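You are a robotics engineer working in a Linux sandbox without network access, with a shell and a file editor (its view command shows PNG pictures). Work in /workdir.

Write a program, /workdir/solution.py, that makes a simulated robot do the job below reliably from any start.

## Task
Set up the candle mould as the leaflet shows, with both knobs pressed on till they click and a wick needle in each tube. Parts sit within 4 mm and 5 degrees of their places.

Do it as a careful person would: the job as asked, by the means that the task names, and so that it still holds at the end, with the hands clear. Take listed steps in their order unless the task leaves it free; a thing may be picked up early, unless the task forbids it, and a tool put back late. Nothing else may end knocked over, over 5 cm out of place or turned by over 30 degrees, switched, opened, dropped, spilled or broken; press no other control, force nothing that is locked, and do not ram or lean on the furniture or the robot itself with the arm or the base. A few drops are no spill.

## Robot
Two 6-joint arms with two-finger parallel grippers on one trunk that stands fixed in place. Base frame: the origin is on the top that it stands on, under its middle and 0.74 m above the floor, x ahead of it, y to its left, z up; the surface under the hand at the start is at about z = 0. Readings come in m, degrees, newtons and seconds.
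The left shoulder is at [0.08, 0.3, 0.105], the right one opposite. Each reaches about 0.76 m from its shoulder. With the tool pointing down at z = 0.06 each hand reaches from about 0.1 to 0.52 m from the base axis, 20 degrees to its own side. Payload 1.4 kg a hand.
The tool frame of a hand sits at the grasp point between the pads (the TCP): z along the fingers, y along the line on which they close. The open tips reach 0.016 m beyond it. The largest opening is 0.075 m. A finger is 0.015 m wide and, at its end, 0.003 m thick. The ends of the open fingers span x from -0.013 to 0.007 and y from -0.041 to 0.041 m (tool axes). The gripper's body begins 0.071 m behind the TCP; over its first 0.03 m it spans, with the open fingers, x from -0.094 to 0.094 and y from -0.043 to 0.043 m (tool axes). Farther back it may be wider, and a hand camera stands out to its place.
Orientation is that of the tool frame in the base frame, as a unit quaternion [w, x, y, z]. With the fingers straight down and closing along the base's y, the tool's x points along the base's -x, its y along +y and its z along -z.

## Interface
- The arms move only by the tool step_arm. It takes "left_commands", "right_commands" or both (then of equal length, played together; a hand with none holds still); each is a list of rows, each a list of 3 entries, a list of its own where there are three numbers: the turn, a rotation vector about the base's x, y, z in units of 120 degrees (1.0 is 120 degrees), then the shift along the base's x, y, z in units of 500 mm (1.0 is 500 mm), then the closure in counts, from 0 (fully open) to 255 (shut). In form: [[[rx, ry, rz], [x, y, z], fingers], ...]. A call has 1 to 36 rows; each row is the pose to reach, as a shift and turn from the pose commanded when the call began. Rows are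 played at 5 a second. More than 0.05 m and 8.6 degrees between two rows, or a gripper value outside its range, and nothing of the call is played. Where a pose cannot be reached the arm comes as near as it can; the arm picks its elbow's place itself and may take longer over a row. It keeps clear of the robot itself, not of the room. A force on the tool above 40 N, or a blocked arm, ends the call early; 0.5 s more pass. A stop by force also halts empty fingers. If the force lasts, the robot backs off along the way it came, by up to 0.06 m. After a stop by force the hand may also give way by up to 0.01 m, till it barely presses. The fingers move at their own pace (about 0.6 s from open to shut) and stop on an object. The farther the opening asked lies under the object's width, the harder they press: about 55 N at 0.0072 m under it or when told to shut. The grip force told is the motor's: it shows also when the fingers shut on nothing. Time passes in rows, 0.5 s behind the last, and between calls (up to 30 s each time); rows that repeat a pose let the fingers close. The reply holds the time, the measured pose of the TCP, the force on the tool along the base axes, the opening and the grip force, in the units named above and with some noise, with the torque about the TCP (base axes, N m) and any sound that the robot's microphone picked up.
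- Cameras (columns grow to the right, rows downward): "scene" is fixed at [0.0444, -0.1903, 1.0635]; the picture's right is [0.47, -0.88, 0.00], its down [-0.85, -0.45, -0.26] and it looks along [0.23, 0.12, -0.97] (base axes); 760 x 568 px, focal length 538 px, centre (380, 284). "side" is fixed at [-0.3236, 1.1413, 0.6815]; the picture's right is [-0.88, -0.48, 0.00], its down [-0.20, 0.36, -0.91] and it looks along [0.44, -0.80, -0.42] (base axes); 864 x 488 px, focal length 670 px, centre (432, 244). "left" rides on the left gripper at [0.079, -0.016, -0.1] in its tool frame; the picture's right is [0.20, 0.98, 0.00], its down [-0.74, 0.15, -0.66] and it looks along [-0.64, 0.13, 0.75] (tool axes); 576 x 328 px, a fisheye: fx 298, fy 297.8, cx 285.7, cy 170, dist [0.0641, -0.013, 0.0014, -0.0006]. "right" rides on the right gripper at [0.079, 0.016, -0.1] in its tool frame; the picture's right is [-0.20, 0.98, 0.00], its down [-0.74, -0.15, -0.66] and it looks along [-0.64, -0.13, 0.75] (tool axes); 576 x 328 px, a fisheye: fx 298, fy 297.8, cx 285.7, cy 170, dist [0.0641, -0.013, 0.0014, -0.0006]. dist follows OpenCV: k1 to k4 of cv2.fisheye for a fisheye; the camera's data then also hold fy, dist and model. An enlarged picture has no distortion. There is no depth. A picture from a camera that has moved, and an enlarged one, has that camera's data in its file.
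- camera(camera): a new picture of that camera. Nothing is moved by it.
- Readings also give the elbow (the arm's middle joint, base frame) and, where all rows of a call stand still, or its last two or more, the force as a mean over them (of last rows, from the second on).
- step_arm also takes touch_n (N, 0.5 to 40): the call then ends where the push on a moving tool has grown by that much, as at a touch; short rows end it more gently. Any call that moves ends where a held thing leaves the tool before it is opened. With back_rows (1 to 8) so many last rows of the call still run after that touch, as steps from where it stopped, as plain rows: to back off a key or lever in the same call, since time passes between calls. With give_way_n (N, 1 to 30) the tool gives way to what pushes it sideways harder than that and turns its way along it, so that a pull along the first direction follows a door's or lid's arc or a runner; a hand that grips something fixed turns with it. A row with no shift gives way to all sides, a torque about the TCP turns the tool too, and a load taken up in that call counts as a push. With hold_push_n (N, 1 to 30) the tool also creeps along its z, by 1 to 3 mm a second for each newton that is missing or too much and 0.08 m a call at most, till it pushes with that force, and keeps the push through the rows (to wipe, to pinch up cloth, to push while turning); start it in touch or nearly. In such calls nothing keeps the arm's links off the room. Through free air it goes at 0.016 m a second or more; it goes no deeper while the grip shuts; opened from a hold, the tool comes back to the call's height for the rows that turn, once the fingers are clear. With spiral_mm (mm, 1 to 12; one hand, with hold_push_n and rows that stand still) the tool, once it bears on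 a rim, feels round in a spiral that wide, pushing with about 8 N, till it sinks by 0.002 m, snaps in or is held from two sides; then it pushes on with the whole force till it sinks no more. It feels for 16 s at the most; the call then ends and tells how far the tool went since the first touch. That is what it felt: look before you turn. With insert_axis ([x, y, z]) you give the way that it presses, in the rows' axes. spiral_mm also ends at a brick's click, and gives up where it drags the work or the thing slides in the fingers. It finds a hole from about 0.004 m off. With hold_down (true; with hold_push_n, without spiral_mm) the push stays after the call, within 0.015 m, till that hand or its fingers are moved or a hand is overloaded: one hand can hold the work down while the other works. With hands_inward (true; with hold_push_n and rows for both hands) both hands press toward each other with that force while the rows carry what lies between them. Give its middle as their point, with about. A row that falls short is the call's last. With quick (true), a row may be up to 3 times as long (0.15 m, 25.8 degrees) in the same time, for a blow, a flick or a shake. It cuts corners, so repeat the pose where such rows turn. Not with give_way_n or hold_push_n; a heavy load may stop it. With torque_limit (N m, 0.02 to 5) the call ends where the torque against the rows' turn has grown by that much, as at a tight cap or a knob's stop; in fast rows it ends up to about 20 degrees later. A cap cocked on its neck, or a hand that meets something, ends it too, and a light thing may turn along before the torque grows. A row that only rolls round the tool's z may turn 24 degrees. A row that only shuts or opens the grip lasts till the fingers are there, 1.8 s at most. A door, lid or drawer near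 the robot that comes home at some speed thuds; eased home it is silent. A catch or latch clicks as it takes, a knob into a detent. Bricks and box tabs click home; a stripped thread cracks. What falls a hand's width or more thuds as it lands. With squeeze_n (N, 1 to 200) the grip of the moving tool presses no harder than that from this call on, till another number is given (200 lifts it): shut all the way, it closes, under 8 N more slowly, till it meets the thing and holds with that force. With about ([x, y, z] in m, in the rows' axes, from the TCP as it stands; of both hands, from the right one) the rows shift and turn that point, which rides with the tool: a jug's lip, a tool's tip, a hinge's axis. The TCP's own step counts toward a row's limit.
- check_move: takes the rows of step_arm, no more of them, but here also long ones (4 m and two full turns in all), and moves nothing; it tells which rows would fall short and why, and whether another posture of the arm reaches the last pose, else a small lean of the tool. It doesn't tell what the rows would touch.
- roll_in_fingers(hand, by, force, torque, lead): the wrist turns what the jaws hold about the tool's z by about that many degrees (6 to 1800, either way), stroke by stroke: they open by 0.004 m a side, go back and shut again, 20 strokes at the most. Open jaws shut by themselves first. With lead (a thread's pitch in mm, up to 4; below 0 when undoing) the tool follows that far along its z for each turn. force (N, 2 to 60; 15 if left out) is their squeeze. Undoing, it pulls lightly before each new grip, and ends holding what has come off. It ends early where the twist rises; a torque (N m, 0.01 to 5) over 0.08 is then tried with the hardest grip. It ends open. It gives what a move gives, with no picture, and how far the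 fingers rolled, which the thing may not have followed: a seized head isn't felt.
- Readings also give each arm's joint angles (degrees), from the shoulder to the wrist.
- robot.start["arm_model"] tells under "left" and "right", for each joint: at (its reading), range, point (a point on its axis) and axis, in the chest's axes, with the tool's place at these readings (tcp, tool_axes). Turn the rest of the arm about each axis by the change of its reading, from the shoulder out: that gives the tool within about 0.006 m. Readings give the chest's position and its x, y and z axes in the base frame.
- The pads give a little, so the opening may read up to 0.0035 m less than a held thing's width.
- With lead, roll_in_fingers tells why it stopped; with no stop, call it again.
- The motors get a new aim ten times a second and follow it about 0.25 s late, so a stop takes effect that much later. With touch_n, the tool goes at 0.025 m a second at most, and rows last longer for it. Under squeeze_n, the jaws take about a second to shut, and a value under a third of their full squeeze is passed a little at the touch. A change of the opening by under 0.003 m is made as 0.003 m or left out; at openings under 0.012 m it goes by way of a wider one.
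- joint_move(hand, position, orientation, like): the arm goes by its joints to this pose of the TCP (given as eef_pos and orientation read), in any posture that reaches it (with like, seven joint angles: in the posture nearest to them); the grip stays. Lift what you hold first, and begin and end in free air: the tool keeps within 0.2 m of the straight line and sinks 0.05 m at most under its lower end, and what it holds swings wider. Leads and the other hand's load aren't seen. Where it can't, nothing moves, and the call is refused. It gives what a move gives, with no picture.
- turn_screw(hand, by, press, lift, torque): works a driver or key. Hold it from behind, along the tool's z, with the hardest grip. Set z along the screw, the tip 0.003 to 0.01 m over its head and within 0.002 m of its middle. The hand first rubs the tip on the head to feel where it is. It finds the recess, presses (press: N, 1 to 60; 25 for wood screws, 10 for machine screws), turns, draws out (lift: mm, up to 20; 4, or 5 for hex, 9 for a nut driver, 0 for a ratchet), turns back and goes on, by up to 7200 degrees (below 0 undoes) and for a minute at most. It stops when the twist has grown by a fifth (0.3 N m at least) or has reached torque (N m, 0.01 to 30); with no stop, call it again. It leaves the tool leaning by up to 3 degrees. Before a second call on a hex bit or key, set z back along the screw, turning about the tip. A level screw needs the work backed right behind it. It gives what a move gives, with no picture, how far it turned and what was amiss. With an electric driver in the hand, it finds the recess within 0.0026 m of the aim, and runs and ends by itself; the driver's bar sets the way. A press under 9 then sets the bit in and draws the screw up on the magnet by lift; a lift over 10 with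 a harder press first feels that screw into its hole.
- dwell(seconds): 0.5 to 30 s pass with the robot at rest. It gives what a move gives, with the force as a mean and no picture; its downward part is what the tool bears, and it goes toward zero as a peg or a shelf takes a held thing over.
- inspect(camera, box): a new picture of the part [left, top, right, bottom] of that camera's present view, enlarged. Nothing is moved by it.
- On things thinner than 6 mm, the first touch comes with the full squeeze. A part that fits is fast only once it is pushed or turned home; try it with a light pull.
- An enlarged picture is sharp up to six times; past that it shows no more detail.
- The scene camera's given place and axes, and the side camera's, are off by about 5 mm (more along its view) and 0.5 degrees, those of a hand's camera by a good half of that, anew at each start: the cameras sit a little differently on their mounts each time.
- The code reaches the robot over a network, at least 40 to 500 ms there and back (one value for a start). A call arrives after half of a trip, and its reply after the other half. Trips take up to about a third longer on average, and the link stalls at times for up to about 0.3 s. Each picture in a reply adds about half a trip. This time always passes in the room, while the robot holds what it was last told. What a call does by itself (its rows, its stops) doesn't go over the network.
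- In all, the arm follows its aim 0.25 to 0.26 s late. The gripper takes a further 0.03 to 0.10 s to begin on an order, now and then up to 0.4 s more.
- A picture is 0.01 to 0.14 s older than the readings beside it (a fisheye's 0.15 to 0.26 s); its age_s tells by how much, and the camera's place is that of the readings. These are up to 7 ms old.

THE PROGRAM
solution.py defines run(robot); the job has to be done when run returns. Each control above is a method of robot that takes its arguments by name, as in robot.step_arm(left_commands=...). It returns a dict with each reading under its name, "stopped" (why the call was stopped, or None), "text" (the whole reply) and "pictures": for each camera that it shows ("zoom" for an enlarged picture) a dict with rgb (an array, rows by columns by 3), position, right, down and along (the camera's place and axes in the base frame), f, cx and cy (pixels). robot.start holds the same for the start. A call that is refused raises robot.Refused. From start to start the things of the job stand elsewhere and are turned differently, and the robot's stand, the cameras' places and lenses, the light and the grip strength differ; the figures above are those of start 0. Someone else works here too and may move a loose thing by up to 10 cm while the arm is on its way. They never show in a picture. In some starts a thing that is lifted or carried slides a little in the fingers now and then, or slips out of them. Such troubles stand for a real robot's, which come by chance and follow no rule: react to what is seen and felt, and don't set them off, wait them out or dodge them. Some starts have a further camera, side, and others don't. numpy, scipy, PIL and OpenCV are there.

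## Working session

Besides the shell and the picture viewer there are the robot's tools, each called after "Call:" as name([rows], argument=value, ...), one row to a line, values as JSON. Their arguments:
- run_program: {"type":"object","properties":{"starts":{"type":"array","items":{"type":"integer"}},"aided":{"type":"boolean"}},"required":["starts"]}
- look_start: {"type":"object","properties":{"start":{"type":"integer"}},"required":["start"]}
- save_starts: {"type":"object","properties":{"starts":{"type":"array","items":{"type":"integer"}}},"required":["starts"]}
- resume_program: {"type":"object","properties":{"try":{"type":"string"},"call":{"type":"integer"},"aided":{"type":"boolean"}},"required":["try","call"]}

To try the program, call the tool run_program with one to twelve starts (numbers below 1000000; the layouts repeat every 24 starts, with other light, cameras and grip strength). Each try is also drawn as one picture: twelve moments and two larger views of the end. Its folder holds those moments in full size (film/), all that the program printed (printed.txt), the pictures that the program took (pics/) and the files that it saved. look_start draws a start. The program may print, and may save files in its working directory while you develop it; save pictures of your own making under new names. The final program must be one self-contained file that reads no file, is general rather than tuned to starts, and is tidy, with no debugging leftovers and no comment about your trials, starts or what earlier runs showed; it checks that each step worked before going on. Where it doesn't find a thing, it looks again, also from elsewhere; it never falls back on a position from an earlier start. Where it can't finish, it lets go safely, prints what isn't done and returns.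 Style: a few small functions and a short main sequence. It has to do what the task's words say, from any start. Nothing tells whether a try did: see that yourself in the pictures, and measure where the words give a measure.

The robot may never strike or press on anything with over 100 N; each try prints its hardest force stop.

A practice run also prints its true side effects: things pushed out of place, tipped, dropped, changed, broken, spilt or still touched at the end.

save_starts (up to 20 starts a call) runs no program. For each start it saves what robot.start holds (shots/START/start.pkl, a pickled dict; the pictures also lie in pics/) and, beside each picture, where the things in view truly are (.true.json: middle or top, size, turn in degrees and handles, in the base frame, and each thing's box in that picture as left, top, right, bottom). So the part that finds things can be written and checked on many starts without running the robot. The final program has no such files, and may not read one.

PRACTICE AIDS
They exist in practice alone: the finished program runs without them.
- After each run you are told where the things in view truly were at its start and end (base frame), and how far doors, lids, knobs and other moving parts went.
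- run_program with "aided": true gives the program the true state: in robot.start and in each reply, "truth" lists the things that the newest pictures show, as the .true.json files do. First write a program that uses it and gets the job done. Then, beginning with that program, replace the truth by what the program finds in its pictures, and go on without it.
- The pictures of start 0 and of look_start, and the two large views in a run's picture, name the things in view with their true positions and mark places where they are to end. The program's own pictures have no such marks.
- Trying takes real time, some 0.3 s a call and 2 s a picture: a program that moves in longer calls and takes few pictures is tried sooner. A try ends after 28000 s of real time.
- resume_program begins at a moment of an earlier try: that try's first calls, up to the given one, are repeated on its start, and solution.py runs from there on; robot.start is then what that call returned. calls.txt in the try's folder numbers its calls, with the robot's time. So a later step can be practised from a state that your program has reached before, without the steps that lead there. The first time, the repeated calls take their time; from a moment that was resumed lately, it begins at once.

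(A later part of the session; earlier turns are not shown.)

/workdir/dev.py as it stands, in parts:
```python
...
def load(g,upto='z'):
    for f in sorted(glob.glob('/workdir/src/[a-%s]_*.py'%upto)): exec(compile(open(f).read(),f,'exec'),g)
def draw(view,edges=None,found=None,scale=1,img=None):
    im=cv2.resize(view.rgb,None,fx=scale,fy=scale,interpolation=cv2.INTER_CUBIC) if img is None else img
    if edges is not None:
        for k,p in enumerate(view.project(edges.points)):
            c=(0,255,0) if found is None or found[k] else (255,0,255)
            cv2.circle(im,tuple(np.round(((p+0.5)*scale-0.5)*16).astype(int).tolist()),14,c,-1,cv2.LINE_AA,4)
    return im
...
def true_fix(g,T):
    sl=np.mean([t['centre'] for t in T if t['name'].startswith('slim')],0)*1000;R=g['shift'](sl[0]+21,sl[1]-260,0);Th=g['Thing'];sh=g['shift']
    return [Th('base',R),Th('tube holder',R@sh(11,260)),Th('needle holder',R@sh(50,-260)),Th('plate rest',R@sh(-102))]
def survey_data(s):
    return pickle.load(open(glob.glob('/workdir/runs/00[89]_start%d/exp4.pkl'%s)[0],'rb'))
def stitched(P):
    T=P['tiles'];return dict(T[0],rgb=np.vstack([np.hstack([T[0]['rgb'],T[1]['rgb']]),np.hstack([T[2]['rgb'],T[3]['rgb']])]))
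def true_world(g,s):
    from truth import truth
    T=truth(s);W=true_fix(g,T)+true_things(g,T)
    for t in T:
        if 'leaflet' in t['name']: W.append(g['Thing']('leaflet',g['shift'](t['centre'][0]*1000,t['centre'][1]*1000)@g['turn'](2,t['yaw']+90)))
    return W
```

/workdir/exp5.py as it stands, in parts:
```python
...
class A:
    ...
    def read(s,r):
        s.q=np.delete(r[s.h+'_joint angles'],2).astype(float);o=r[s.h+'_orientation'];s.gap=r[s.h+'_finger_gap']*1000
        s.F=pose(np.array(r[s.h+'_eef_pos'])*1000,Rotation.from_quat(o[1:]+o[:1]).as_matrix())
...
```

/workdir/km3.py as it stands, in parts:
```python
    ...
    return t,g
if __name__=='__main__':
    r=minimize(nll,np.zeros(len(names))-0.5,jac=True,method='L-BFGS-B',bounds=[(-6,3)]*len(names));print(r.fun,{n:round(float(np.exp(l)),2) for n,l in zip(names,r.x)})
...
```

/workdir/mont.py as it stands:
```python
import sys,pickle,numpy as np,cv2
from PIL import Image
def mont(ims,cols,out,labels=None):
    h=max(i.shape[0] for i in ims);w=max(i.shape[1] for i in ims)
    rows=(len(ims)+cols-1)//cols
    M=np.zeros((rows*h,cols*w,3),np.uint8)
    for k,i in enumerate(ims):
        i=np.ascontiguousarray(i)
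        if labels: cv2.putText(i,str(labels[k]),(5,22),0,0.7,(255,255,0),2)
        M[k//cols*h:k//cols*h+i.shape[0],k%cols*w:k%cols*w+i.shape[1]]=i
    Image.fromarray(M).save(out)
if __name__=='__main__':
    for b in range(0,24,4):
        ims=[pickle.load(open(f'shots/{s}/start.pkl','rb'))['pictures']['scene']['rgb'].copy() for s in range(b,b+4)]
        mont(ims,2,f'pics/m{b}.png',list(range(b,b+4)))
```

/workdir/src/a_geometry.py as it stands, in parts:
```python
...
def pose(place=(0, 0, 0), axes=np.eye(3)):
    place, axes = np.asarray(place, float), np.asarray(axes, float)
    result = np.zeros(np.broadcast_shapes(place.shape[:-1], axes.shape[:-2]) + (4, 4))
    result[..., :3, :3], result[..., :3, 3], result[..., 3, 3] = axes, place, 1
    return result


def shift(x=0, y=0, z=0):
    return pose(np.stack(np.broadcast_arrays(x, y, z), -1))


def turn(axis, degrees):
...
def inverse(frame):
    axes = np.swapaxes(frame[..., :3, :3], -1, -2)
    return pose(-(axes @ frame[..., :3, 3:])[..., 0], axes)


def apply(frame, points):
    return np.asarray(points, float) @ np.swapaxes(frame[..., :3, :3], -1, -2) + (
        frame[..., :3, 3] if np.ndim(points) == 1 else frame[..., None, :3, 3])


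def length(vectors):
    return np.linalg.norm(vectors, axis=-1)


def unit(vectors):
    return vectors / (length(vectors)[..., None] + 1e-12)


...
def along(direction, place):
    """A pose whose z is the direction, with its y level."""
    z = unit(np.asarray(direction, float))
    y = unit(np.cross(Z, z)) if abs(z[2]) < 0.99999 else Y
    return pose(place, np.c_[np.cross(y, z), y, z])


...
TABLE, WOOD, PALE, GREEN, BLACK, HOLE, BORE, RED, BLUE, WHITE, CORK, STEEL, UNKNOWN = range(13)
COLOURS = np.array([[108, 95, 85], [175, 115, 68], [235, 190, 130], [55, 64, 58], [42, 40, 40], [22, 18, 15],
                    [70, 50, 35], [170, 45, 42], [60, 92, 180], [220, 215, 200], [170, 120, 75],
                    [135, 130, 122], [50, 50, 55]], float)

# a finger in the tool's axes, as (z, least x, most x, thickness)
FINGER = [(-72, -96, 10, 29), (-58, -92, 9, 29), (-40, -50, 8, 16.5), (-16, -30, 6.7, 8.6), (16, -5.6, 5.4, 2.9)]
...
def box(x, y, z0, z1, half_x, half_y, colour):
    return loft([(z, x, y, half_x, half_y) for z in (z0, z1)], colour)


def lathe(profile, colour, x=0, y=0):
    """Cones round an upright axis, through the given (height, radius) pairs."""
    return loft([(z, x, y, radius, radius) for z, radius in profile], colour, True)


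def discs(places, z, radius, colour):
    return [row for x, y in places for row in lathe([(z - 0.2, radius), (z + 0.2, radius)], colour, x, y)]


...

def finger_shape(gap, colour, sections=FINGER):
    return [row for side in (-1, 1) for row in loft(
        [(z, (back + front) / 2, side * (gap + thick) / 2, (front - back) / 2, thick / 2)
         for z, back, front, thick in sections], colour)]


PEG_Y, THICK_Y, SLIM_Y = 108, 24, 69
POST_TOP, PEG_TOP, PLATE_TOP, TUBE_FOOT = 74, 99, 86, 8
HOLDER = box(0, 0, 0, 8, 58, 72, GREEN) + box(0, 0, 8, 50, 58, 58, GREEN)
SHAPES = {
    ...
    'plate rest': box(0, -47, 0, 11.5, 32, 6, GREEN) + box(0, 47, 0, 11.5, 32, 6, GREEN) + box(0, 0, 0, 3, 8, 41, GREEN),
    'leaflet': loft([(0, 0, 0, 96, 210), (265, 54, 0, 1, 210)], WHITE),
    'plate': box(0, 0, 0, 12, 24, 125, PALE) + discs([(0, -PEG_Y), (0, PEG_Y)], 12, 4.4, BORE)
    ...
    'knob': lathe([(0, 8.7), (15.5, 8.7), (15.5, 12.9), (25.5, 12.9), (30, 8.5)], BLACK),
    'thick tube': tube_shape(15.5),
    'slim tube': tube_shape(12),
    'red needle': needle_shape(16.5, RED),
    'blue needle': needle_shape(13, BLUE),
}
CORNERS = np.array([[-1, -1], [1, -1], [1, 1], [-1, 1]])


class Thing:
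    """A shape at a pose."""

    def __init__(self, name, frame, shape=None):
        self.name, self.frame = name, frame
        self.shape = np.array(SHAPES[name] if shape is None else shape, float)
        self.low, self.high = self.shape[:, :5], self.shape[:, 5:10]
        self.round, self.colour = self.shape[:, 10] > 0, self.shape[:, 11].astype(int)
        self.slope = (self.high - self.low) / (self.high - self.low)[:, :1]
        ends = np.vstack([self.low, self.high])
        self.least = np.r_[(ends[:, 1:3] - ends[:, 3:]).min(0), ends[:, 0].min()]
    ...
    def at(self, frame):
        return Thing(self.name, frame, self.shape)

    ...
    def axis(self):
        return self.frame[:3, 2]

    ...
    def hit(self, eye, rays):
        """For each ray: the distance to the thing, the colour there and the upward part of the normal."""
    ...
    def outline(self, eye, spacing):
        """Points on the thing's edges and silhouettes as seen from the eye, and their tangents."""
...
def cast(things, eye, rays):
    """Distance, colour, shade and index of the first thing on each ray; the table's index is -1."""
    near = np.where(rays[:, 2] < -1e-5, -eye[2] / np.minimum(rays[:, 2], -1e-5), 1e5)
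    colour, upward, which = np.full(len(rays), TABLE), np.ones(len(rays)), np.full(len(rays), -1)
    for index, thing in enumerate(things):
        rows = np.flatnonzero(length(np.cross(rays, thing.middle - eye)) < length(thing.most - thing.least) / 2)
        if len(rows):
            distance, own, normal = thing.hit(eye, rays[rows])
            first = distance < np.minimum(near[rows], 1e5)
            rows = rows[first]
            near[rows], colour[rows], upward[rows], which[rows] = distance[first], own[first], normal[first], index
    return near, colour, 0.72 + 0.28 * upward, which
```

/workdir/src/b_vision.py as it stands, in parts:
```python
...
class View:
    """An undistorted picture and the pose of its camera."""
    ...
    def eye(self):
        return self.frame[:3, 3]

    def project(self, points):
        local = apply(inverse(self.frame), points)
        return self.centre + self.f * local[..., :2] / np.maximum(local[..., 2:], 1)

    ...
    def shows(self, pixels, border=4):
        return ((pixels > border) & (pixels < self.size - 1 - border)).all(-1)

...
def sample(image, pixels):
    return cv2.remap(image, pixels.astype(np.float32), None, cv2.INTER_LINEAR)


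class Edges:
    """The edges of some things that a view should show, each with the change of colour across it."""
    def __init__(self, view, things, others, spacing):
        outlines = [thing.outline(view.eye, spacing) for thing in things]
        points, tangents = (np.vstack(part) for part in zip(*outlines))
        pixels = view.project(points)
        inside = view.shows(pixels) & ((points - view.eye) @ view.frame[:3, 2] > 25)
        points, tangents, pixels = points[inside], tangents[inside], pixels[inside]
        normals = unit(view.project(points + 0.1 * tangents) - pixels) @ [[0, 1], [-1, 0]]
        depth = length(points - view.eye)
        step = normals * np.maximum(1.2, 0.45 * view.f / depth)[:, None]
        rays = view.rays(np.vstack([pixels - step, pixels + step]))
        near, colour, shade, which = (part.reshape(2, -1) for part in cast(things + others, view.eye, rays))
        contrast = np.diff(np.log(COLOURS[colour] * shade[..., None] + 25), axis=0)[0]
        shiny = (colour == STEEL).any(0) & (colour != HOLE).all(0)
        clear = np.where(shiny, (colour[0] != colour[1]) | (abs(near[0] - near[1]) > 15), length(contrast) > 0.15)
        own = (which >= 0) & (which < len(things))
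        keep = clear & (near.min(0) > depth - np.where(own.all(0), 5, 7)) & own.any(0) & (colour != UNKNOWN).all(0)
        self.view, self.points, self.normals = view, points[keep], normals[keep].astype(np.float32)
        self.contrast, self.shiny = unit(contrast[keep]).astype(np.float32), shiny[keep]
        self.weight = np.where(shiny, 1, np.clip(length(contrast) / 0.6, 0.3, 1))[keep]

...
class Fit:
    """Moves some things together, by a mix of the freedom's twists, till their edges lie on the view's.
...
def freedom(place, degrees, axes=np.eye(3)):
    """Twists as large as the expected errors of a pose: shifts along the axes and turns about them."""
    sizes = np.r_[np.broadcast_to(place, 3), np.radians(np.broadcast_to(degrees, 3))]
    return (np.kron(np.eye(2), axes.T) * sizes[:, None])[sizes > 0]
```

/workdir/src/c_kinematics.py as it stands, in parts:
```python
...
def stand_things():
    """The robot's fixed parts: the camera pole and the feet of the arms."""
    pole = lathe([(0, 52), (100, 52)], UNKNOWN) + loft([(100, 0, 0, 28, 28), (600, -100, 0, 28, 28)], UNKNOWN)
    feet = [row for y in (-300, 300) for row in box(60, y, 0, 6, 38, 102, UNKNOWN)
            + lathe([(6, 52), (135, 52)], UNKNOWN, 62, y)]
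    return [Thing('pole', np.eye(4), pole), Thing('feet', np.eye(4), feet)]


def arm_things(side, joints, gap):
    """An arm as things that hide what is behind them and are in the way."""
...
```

```bash
cd /workdir && python - <<'E'
s=open('src/a_geometry.py').read()
a=s.index('COLOURS = np.array');b=s.index('# a finger in the tool')
s=s[:a]+'''# each colour against the table's, in log units: brightness, red over green, green over blue, and their spreads
TONES = np.array([[0, 0, 0, 0.25, 0.025, 0.03], [0.08, 0.19, 0.2, 0.27, 0.04, 0.06],
                  [0.47, 0.06, 0.15, 0.2, 0.05, 0.055], [-0.36, -0.15, -0.06, 0.2, 0.03, 0.03],
                  [-0.6, -0.06, -0.09, 0.17, 0.025, 0.03], [-1.2, -0.09, -0.08, 0.3, 0.07, 0.07],
                  [-0.56, -0.01, -0.04, 0.3, 0.07, 0.07], [-0.22, 0.62, -0.04, 0.25, 0.2, 0.05],
                  [-0.14, -0.29, -0.49, 0.22, 0.07, 0.08], [0.7, -0.07, -0.06, 0.28, 0.045, 0.055],
                  [0.2, 0.15, 0.18, 0.28, 0.07, 0.07], [0.1, -0.075, -0.075, 0.4, 0.03, 0.035],
                  [-0.5, -0.1, -0.15, 0.3, 0.05, 0.05]], np.float32)
TONE_MIX = np.array([[1 / 3, 1, 0], [1 / 3, -1, 1], [1 / 3, 0, -1]], np.float32)

'''+s[b:]
a=s.index("HOLDER = ");b=s.index("    'leaflet':")
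s=s[:a]+'''THICK_NESTS, SLIM_NESTS = [(43, 228), (43, 292)], [(-21, 228), (-21, 292)]
NEEDLE_NESTS = [(x, y) for x in (18, 82) for y in (-292, -228)]
SHAPES = {
    'base': box(0, 0, 0, 8, 40, 145, WOOD) + box(0, 0, 8, 20, 30, 125, WOOD)
    + discs([(0, y) for y in (-SLIM_Y, -THICK_Y, THICK_Y, SLIM_Y)], 20, 7, HOLE)
    + [row for y in (-PEG_Y, PEG_Y) for row in box(0, y, 20, POST_TOP, 21.5, 10.5, WOOD)
       + lathe([(POST_TOP, 4), (PEG_TOP - 3, 4), (PEG_TOP, 2.7)], PALE, 0, y)],
    'tube holder': holder_shape(11, 260) + discs(THICK_NESTS, 50, 17, HOLE) + discs(SLIM_NESTS, 50, 13.5, HOLE),
    'needle holder': holder_shape(50, -260) + discs(NEEDLE_NESTS, 50, 3.3, HOLE),
    'plate rest': box(-102, -47, 0, 11.5, 32, 6, GREEN) + box(-102, 47, 0, 11.5, 32, 6, GREEN)
    + box(-102, 0, 0, 3, 8, 41, GREEN),
'''+s[b:]
s=s.replace('''def finger_shape(''','''def holder_shape(x, y):
    return box(x, y, 0, 8, 58, 72, GREEN) + box(x, y, 8, 50, 58, 58, GREEN)


def finger_shape(''')
s=s.replace("CORNERS = ","FIXTURES = ['base', 'tube holder', 'needle holder', 'plate rest']\nSHAPES['fixtures'] = [row for name in FIXTURES for row in SHAPES[name]]\nCORNERS = ")
s=s.replace("return near, colour, 0.72 + 0.28 * upward, which","return near, colour, 0.27 * (upward - 1), which")
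s=s.replace("""class Thing:
    \"\"\"A shape at a pose.\"\"\"
""","""class Thing:
    \"\"\"A shape at a pose.\"\"\"
""")
open('src/a_geometry.py','w').write(s)
s=open('src/b_vision.py').read()
s=s.replace("contrast = np.diff(np.log(COLOURS[colour] * shade[..., None] + 25), axis=0)[0]","contrast = np.diff(TONES[colour, :3] @ np.linalg.inv(TONE_MIX) + shade[..., None], axis=0)[0]")
open('src/b_vision.py','w').write(s)
s=open('dev.py').read()
s=s.replace("return [Th('base',R),Th('tube holder',R@sh(11,260)),Th('needle holder',R@sh(50,-260)),Th('plate rest',R@sh(-102))]","return [Th(n,R) for n in g['FIXTURES']]")
open('dev.py','w').write(s)
E
cat > src/d_search.py <<'E'


# ---------------------------------------------------------------- finding things in a picture

LYING, UPRIGHT, UPENDED = turn(1, 90), np.eye(4), turn(1, 180)
# for each kind of thing: the colour that it is sought by, and the ways in which it can rest
LOOKS = {'fixtures': (WOOD, [UPRIGHT]), 'leaflet': (WHITE, [UPRIGHT]), 'plate': (PALE, [UPRIGHT]),
         'knob': (BLACK, [UPRIGHT, LYING, UPENDED]),
         'thick tube': (STEEL, [LYING, UPRIGHT, UPENDED]), 'slim tube': (STEEL, [LYING, UPRIGHT, UPENDED]),
         'red needle': (RED, [turn(1, 80)]), 'blue needle': (BLUE, [turn(1, 82)])}
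SKY = np.array([300, 0, 1e5])


def on_table(name, stance):
    """The thing in that stance on the bare table, with its middle over the origin."""
    thing = Thing(name, stance)
    return thing.at(shift(*-thing.middle[:2], -thing.outline(SKY, 3)[0][:, 2].min()) @ stance)


def rested(thing, pivot, eye, supports):
    """The thing, tilted about the pivot and moved along the line of sight till it lies lowest on the supports."""
    offsets = np.arange(-160, 161, 2)
    grid = np.stack(np.meshgrid(offsets, offsets, [0], indexing='ij'), -1).reshape(-1, 3) + pivot * [1, 1, 0]
    sky = pivot * [1, 1, 0] + 2e4 * Z
    rays = unit(grid - sky)
    heights = (sky[2] + cast(supports, sky, rays)[0] * rays[:, 2]).reshape(len(offsets), -1)
    heights = cv2.erode(heights.astype(np.float32), np.ones((3, 3)))
    skin = thing.outline(sky, 5)[0] - pivot
    level = along(thing.frame[:3, 1] if thing.name == 'plate' else thing.axis, pivot)[:3, 1]
    tilts = np.arange(-24, 25, 1.5) if 'needle' not in thing.name else np.arange(-30, 70, 1.5)
    turns = [pitch * level + roll * np.cross(level, Z) for pitch in tilts
             for roll in (tilts if thing.name == 'plate' else [0])]
    spins = pose((0, 0, 0), Rotation.from_rotvec(turns, degrees=True).as_matrix())
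    points, sight, lift = apply(spins, skin), (pivot - eye) / (pivot - eye)[2], np.zeros(len(spins))
    for _ in range(2):
        cells = np.clip((points[..., :2] + lift[:, None, None] * sight[:2] + 161) // 2, 0, 160).astype(int)
        lift = (heights[cells[..., 0], cells[..., 1]] - points[..., 2] - pivot[2]).max(1)
    best = np.argmin(lift + apply(spins, thing.middle - pivot)[:, 2])
    return thing.at(pose(pivot + lift[best] * sight) @ spins[best] @ pose(-pivot) @ thing.frame)


class Search:
    """Looks for things in a view, in which the known things are already accounted for."""

    def __init__(self, view, known):
        self.view, self.known = view, list(known)
        self.pixels = np.stack(np.meshgrid(*(np.arange(0.5, size - 1, 2) for size in view.size)), -1)
        self.coarse = self.pixels[::2, ::2] + 1
        rays = view.rays(self.coarse.reshape(-1, 2))
        near, colour, _, _ = cast(self.known, view.eye, rays)
        bare = (colour == TABLE) & within_reach(view.eye + rays * near[:, None], -80)
        soft = cv2.GaussianBlur(view.tone, (0, 0), 0.9)
        table = np.median(sample(soft, self.coarse).reshape(-1, 3)[bare if bare.sum() > 200 else near > 0], 0)
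        tones = (sample(soft, self.pixels) - table) @ TONE_MIX
        odds = np.stack([(1 + (((tones - tone[:3]) / tone[3:]) ** 2).sum(-1) / 8) ** -5.5 / tone[3:].prod()
                         for tone in TONES[:UNKNOWN]], -1)
        self.likeness = odds / odds.max(-1, keepdims=True)
        self.open = np.ones(tones.shape[:2], np.float32)
        self.account(self.known)

    def account(self, things):
        """Closes the pixels that these things explain or hide."""
        _, colour, _, which = cast(things, self.view.eye, self.view.rays(self.coarse.reshape(-1, 2)))
        blind = np.isin(which, [k for k, thing in enumerate(things) if thing.name == 'leaflet']) | (colour == UNKNOWN)
        for kind in set(colour) - {TABLE}:
            mask = (blind if kind in (UNKNOWN, WHITE) and blind.any() else colour == kind).reshape(self.coarse.shape[:2])
            mask = cv2.resize(cv2.dilate(mask.astype(np.float32), np.ones((3, 3))), self.open.shape[::-1])
            self.open *= 1 - mask * (1 if kind in (UNKNOWN, WHITE) else self.likeness[..., kind])

    def add(self, thing):
        self.known.append(thing)
        self.account([thing])

    def surface(self, thing, others, count=24):
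        """Points of the thing that the view should show, their colours, and the share of it that is in sight."""
        corners = self.view.project(thing.outline(self.view.eye, 20)[0])
        low, high = corners.min(0), corners.max(0)
        step = np.sqrt((high - low).prod()) / count
        pixels = np.stack(np.meshgrid(*(np.arange(a, b, step) for a, b in zip(low, high))), -1).reshape(-1, 2)
        rays = self.view.rays(pixels)
        near, colour, _, which = cast([thing] + others, self.view.eye, rays)
        shown = (which == 0) & self.view.shows(pixels, -1e4 if not others else 2)
        whole = (thing.hit(self.view.eye, rays)[0] < 1e5).sum()
        return (self.view.eye + rays * near[:, None])[shown], colour[shown], shown.sum() / max(whole, 1)

    def match(self, points, colours, only_open=True):
        """How well the colours in the picture at the points (..., points, 3) agree with those expected."""
        pixels = self.view.project(points)
        column, row = np.moveaxis(np.clip(pixels // 2, 0, self.view.size // 2 - 1).astype(int), -1, 0)
        values = self.likeness[row, column, colours] * self.view.shows(pixels, 0)
        return (values * self.open[row, column] if only_open else values).mean(-1)

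    def guesses(self, name, stance, count):
        """The likeliest poses of such a thing in that stance on the table, each with its coloured spot."""
        random, view, colour = np.random.default_rng(0), self.view, LOOKS[name][0]
        blobs = cv2.GaussianBlur(self.likeness[..., colour] * self.open, (0, 0), 2)
        rows, columns = np.nonzero(blobs > 0.5)
        model = on_table(name, stance)
        own = model.shape[model.colour == colour]
        spot = Thing(name, model.frame, own if name != 'fixtures' else SHAPES['base']).middle
        rays = view.rays(self.pixels[rows, columns])
        seeds = view.eye + rays * ((spot[2] - view.eye[2]) / np.minimum(rays[:, 2], -1e-3))[:, None]
        seeds = random.permutation(seeds[within_reach(seeds)])[:700] * [1, 1, 0]
        if not len(seeds):
            return []
        model, middle = model.at(shift(*-spot[:2]) @ model.frame), np.median(seeds, 0)
        options = []
        for yaw in range(0, 360 if name in ('fixtures', 'leaflet', 'plate') or abs(stance[2, 2]) < 1 else 1, 12):
            points, colours, _ = self.surface(model.at(pose(middle) @ turn(2, yaw) @ model.frame), [], 20)
            scores = self.match(points - middle + seeds[:, None], colours)
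            options += [(scores[k], np.r_[seeds[k, :2], yaw], apply(turn(2, -yaw), points - middle), colours)
                        for k in np.argsort(-scores)[:60]]
        options.sort(key=lambda option: -option[0])
        found, size = [], length((model.most - model.least)[:2]) if name in ('fixtures', 'leaflet') else 60
        while options and len(found) < count:
            _, place, points, colours = options[0]
            options = [option for option in options if length(option[1][:2] - place[:2]) > size / 3
                       or abs((option[1][2] - place[2] + 180) % 360 - 180) > 40]
            for spread in (1, 0.6, 0.3):
                tries = place + random.normal(size=(150, 3)) * [size / 20, size / 20, 5] * spread
                frames = shift(tries[:, 0], tries[:, 1]) @ turn(2, tries[:, 2])
                scores = self.match(apply(frames, points), colours)
                place = tries[np.argsort(-scores)[:6]].mean(0)
            if scores.max() > 0.2:
                found.append((model.at(shift(*place[:2]) @ turn(2, place[2]) @ model.frame), np.r_[place[:2], spot[2]]))
        return found

    def check(self, thing, room, trials=600):
        """The thing fitted within the freedom room, and how surely the view shows it there (0 to 1)."""
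        others = [other for other in self.known if other is not thing]
        spacing = np.clip(length(thing.most - thing.least) / 60, 1.5, 6)
        fit = Fit(self.view, [thing], others, room, thing.middle, spacing, trials)
        thing = thing.at(fit.motion @ thing.frame)
        points, colours, share = self.surface(thing, others)
        if len(points) < 5:
            return thing, 0
        return thing, np.sqrt(fit.quality * self.match(points, colours, False)) * min(1, 0.4 + 1.5 * share)

    def find(self, name, supports):
        """The best fit of one more such thing anywhere on the table, and how sure it is."""
        results = [(None, 0)]
        for rank, stance in enumerate(LOOKS[name][1]):
            for thing, spot in self.guesses(name, stance, 3 if rank or name in ('fixtures', 'leaflet') else 6):
                if name in ('fixtures', 'leaflet'):
                    thing = self.check(thing, freedom([12, 12, 0], [0, 0, 3]), 3000)[0]
                    results.append(self.check(thing, freedom([3, 3, 5 if name == 'fixtures' else 0], [0, 0, 0.7])))
                    continue
                for room in (freedom([3, 3, 0], [0, 0, 6]), freedom([1.5, 1.5, 0.3], [1, 1, 2])):
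                    spot = apply(inverse(thing.frame), spot)
                    if abs(thing.axis[2]) < 0.999 or name == 'plate':
                        thing = rested(thing, apply(thing.frame, spot), self.view.eye, supports)
                    thing, sure = self.check(thing, room)
                    spot = apply(thing.frame, spot)
                results.append((thing, sure - 0.05 * rank))
        return max(results, key=lambda result: result[1])


def within_reach(points, margin=0):
    return (points[:, 0] > -margin) & (points[:, 0] < 800 + 3 * margin) & (abs(points[:, 1]) < 750 + 3 * margin)
E
cat > ts.py <<'E'
from dev import *;load(globals())
def err(t,W):
    c=[w for w in W if w.name==t.name]
    if not c: return np.zeros(4)
    w=min(c,key=lambda w:length(w.middle-t.middle));k=2 if t.name not in('plate','leaflet','base') else 1
    d=w.frame[:3,k]@t.frame[:3,k];return np.r_[t.middle-w.middle,np.degrees(np.arccos(np.clip(abs(d) if k==1 else d,-1,1)))]
def one(s):
    P=survey_data(s)[2];W=true_world(globals(),s);v=View(stitched(P));t0=time.time()
    known=stand_things()+arm_things(-1,P['park']['left'],75)+arm_things(1,P['park']['right'],75)
    S=Search(v,known);k,q=S.find('fixtures',[]);out='%d fix %.2f %s'%(s,q,(k.frame[:3,3]-W[0].frame[:3,3]).round())
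    v.frame=W[0].frame@inverse(k.frame)@v.frame;fix=W[:4]
    S=Search(v,known+fix);L,q=S.find('leaflet',[]);S.add(L);out+=' leaf %.2f %s'%(q,err(L,W).round());found=[L]
    for n,spots,z in(('slim tube',SLIM_NESTS,8),('blue needle',NEEDLE_NESTS,8),('thick tube',THICK_NESTS,8)):
        out+='\n   nest'
        for p in spots:
            t,q=S.check(Thing(n,fix[0].frame@shift(*p,z)),freedom([1.5,1.5,0],[2,2,0]));out+=' %.2f'%q
            if q>.55: S.add(t);found.append(t)
    out=out.replace('\n   nest',' |')
    for n,c in(('plate',1),('thick tube',2),('knob',2),('red needle',2)):
        for i in range(c+1):
            t,q=S.find(n,fix+[L])
            if i==c: out+=' (%.2f)'%q;break
            e=err(t,W) if t else np.full(4,99)
            out+=' %s %.2f'%(n[:2],q)+(' %s'%e.round() if length(e[:3])>4 or e[3]>4 else '')
            if t: S.add(t);found.append(t)
    im=None
    for t in found: im=draw(v,Edges(v,[t],[o for o in S.known if o is not t],3),img=im)
    Image.fromarray(im).save('pics/s%d.png'%s)
    return out+' t%.0f'%(time.time()-t0)
if __name__=='__main__':
    from multiprocessing import Pool
    for o in Pool(2).imap(one,[int(a) for a in sys.argv[1:]] or range(24)): print(o,flush=True)
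E
export OMP_NUM_THREADS=1 OPENBLAS_NUM_THREADS=1; python ts.py 0 5
```

```text
0 fix 0.78 [  7. -16.  -7.] leaf 0.72 [1. 1. 0. 1.] | 0.79 0.58 | 0.92 0.93 0.00 0.00 | 0.12 0.20 pl 0.87 (0.23) th 0.51 [-206.  131.   -1.   23.] th 0.46 [-155. -184.    0.   63.] (0.38) kn 0.52 [ 392. -823.    0.    0.] kn 0.44 [ 371. -776.   -3.   75.] (0.44) re 0.86 re 0.65 (0.00) t15
5 fix 0.76 [ 2.  2. -2.] leaf 0.77 [ 1. -1.  0.  0.] | 0.85 0.53 | 0.86 0.89 0.00 0.00 | 0.10 0.08 pl 0.93 (0.00) th 0.46 [ -44. -191.  -10.  103.] th 0.49 [-50. 163. -10. 103.] (0.46) kn 1.00 kn 0.96 (0.42) re 0.86 re 0.80 (0.00) t15
```

```bash
cd /workdir && cat > t.py <<'E'
from dev import *;load(globals())
ims=[]
for s in (0,5):
    P=survey_data(s)[2];W=true_world(globals(),s);v=View(stitched(P));v.frame=inverse(Fit(v,W[:4],W[4:],freedom(5,0.5),v.eye,3).motion)@v.frame
    known=stand_things()+arm_things(-1,P['park']['left'],75)+arm_things(1,P['park']['right'],75)+W[:4]+W[-1:]
    S=Search(v,known);ims+=[v.rgb[::2,::2],(np.stack([S.likeness[...,STEEL]*S.open,S.likeness[...,BLACK]*S.open,1-S.open],-1)*255).astype(np.uint8)]
    for t in W[4:-1]: print(t.name,S.check(t,freedom([1.5,1.5,.3],[1,1,2]))[1].round(2),S.match(*S.surface(t,known)[:2]).round(2),end='; ')
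    print()
mont(ims,2,'pics/a.png')
E
python t.py
```

```text
knob 0.95 0.95; knob 0.95 0.98; blue needle 0.95 0.92; blue needle 0.93 0.93; plate 0.86 0.79; red needle 0.67 0.73; red needle 0.85 0.73; slim tube 0.59 0.29; slim tube 0.8 0.5; thick tube 0.56 0.58; thick tube 0.83 0.69; 
knob 0.95 0.97; knob 1.0 0.99; blue needle 0.89 0.93; blue needle 0.86 0.93; plate 0.94 0.85; red needle 0.81 0.77; red needle 0.87 0.82; slim tube 0.56 0.32; slim tube 0.84 0.63; thick tube 0.35 0.41; thick tube 0.77 0.65; 
```

View /workdir/pics/a.png

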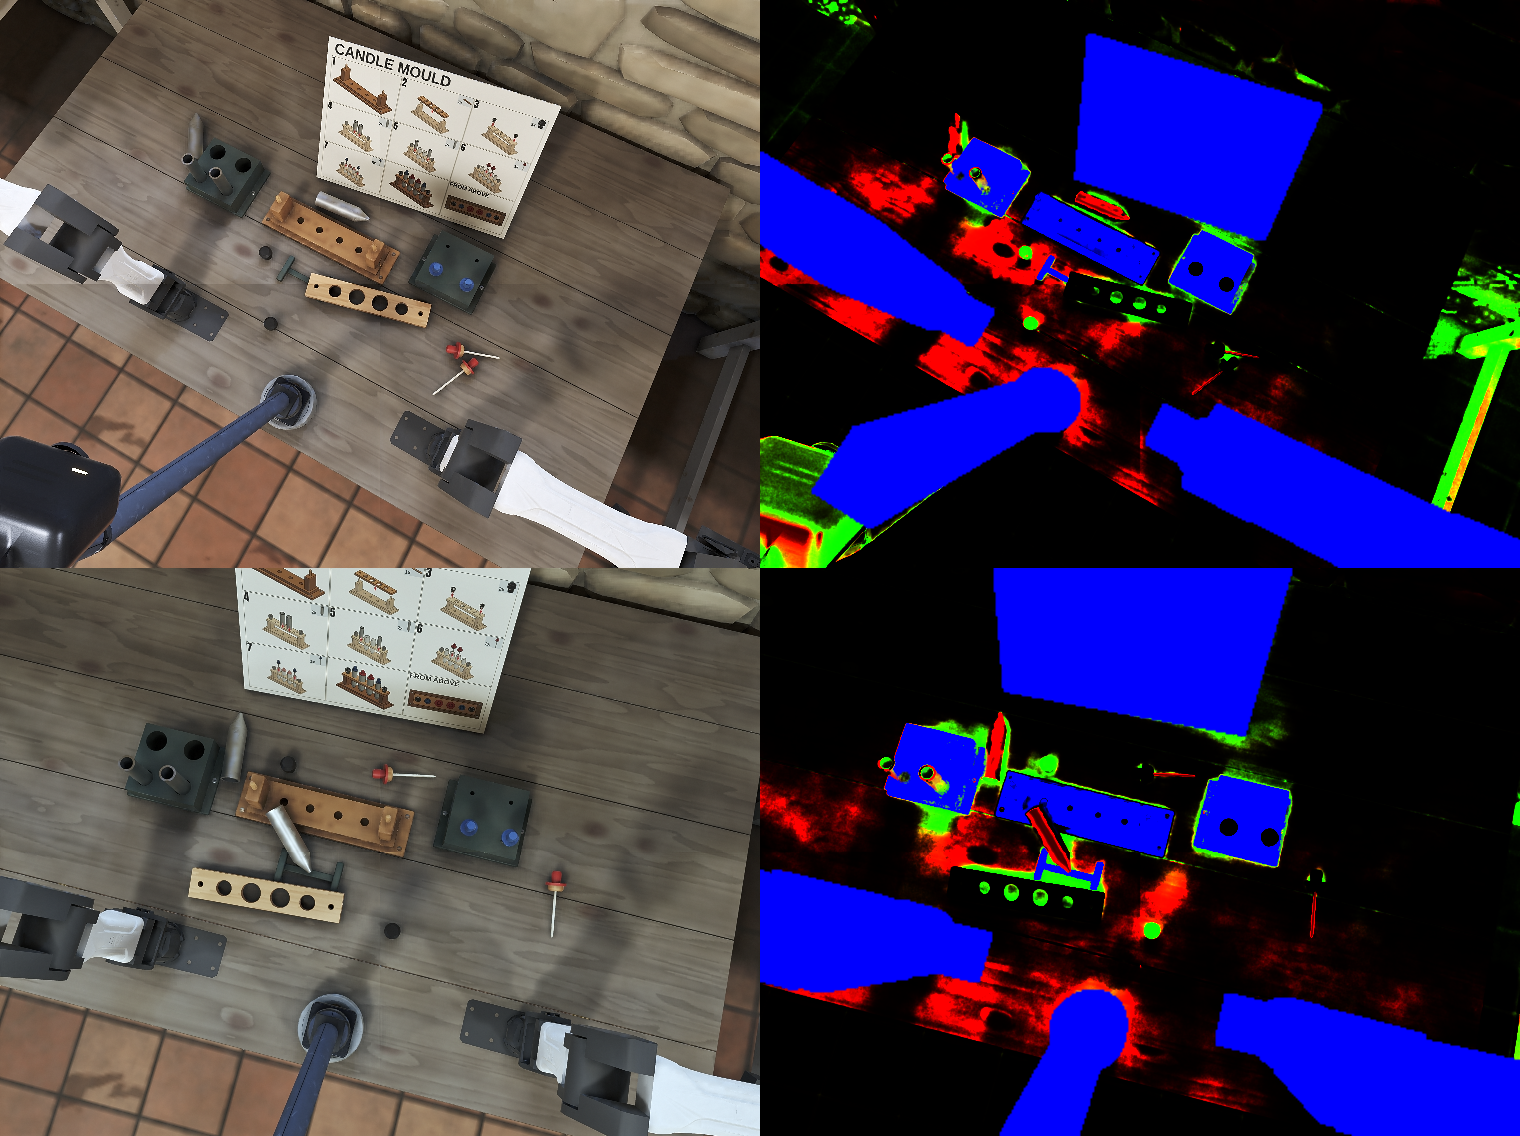

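```bash
cd /workdir && python - <<'E'
s=open('src/d_search.py').read()
a=s.index("        bare = (colour");b=s.index("        self.open = ")
s=s[:a]+'''        bare = ((colour == TABLE) & within_reach(view.eye + rays * near[:, None], -60)).reshape(self.coarse.shape[:2])
        tones = sample(cv2.GaussianBlur(view.tone, (0, 0), 0.9), self.pixels) @ TONE_MIX
        table = local_table(tones[::2, ::2], bare, 8 * view.f / np.median(near))
        tones -= cv2.resize(table, tones.shape[1::-1])
        odds = np.stack([(1 + (((tones - tone[:3]) / tone[3:]) ** 2).sum(-1) / 8) ** -5.5 / tone[3:].prod()
                         for tone in TONES[:UNKNOWN]], -1)
        self.likeness = odds / odds.max(-1, keepdims=True)
        self.likeness[..., STEEL] = (self.likeness[..., [STEEL, WHITE, BLACK]] * [1, 1, 0.5]).max(-1)
'''+s[b:]
s=s.replace('''class Search:''','''def local_table(tones, bare, blur):
    """The table's own tone at each pixel, with its sheen and part of its shadows."""
    overall = np.median(tones[bare if bare.sum() > 200 else bare | True], 0)
    table = overall + 0 * tones
    for _ in range(3):
        weight = (bare * np.exp(-0.5 * (((tones - table) / (2 * TONES[TABLE, 3:])) ** 2).sum(-1)))[..., None]
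        sums = cv2.GaussianBlur(np.concatenate([(tones - overall) * weight, weight], -1), (0, 0), blur)
        table = overall + sums[..., :3] / (sums[..., 3:] + 0.03)
    return (table - (table - overall) * [0.5, 0, 0]).astype(np.float32)


class Search:''')
open('src/d_search.py','w').write(s)
s=open('src/a_geometry.py').read()
s=s.replace("[0, 0, 0, 0.25, 0.025, 0.03]","[0, 0, 0, 0.2, 0.022, 0.025]").replace("[0.1, -0.075, -0.075, 0.4, 0.03, 0.035]","[0.1, -0.07, -0.07, 0.4, 0.03, 0.035]")
open('src/a_geometry.py','w').write(s)
E
cat > t.py <<'E'
from dev import *;load(globals())
ims=[]
for s in (0,5,11,2,7,19):
    P=survey_data(s)[2];W=true_world(globals(),s);v=View(stitched(P));v.frame=inverse(Fit(v,W[:4],W[4:],freedom(5,0.5),v.eye,3).motion)@v.frame
    known=stand_things()+arm_things(-1,P['park']['left'],75)+arm_things(1,P['park']['right'],75)+W[:4]+W[-1:]*(W[-1].name=='leaflet')
    S=Search(v,known);ims+=[(np.stack([S.likeness[...,STEEL]*S.open,S.likeness[...,BLACK]*S.open,1-S.open],-1)*155+v.rgb[::2,::2]*.39).astype(np.uint8)]
    for t in W[4:]:
        if 'tube' in t.name: print(t.name[:2],S.check(t,freedom([1.5,1.5,.3],[1,1,2]))[1].round(2),S.match(*S.surface(t,known)[:2]).round(2),end='; ')
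    print([(t['rgb'].mean((0,1))/P['full']['rgb'][k//2*284:][:284,k%2*380:][:,:380].mean((0,1))) for k,t in enumerate(P['tiles'])])
mont(ims,3,'pics/a.png')
E
python t.py
```

```text
sl 0.58 0.27; sl 0.82 0.53; th 0.59 0.68; th 0.9 0.82; [array([1.06, 1.06, 1.06]), array([1.01, 1.  , 1.  ]), array([0.98, 0.98, 0.98]), array([1., 1., 1.])]
sl 0.56 0.32; sl 0.79 0.59; th 0.4 0.49; th 0.7 0.53; [array([1.02, 1.02, 1.02]), array([1.02, 1.02, 1.02]), array([0.99, 0.99, 0.99]), array([1., 1., 1.])]
sl 0.67 0.34; sl 0.75 0.45; th 0.62 0.72; th 0.55 0.3; [array([1.01, 1.01, 1.01]), array([0.99, 0.99, 0.99]), array([1., 1., 1.]), array([0.99, 0.99, 0.99])]
sl 0.8 0.52; sl 0.85 0.61; th 0.87 0.98; th 0.65 0.44; [array([1., 1., 1.]), array([0.98, 0.98, 0.98]), array([1.01, 1.01, 1.01]), array([1., 1., 1.])]
sl 0.87 0.52; sl 0.83 0.49; th 0.9 0.94; th 0.77 0.69; [array([1., 1., 1.]), array([1.02, 1.02, 1.02]), array([1., 1., 1.]), array([1.02, 1.02, 1.02])]
sl 0.7 0.43; sl 0.88 0.73; th 0.73 0.57; th 0.54 0.35; [array([1.02, 1.02, 1.02]), array([1.07, 1.07, 1.07]), array([0.98, 0.98, 0.98]), array([0.98, 0.98, 0.98])]
```

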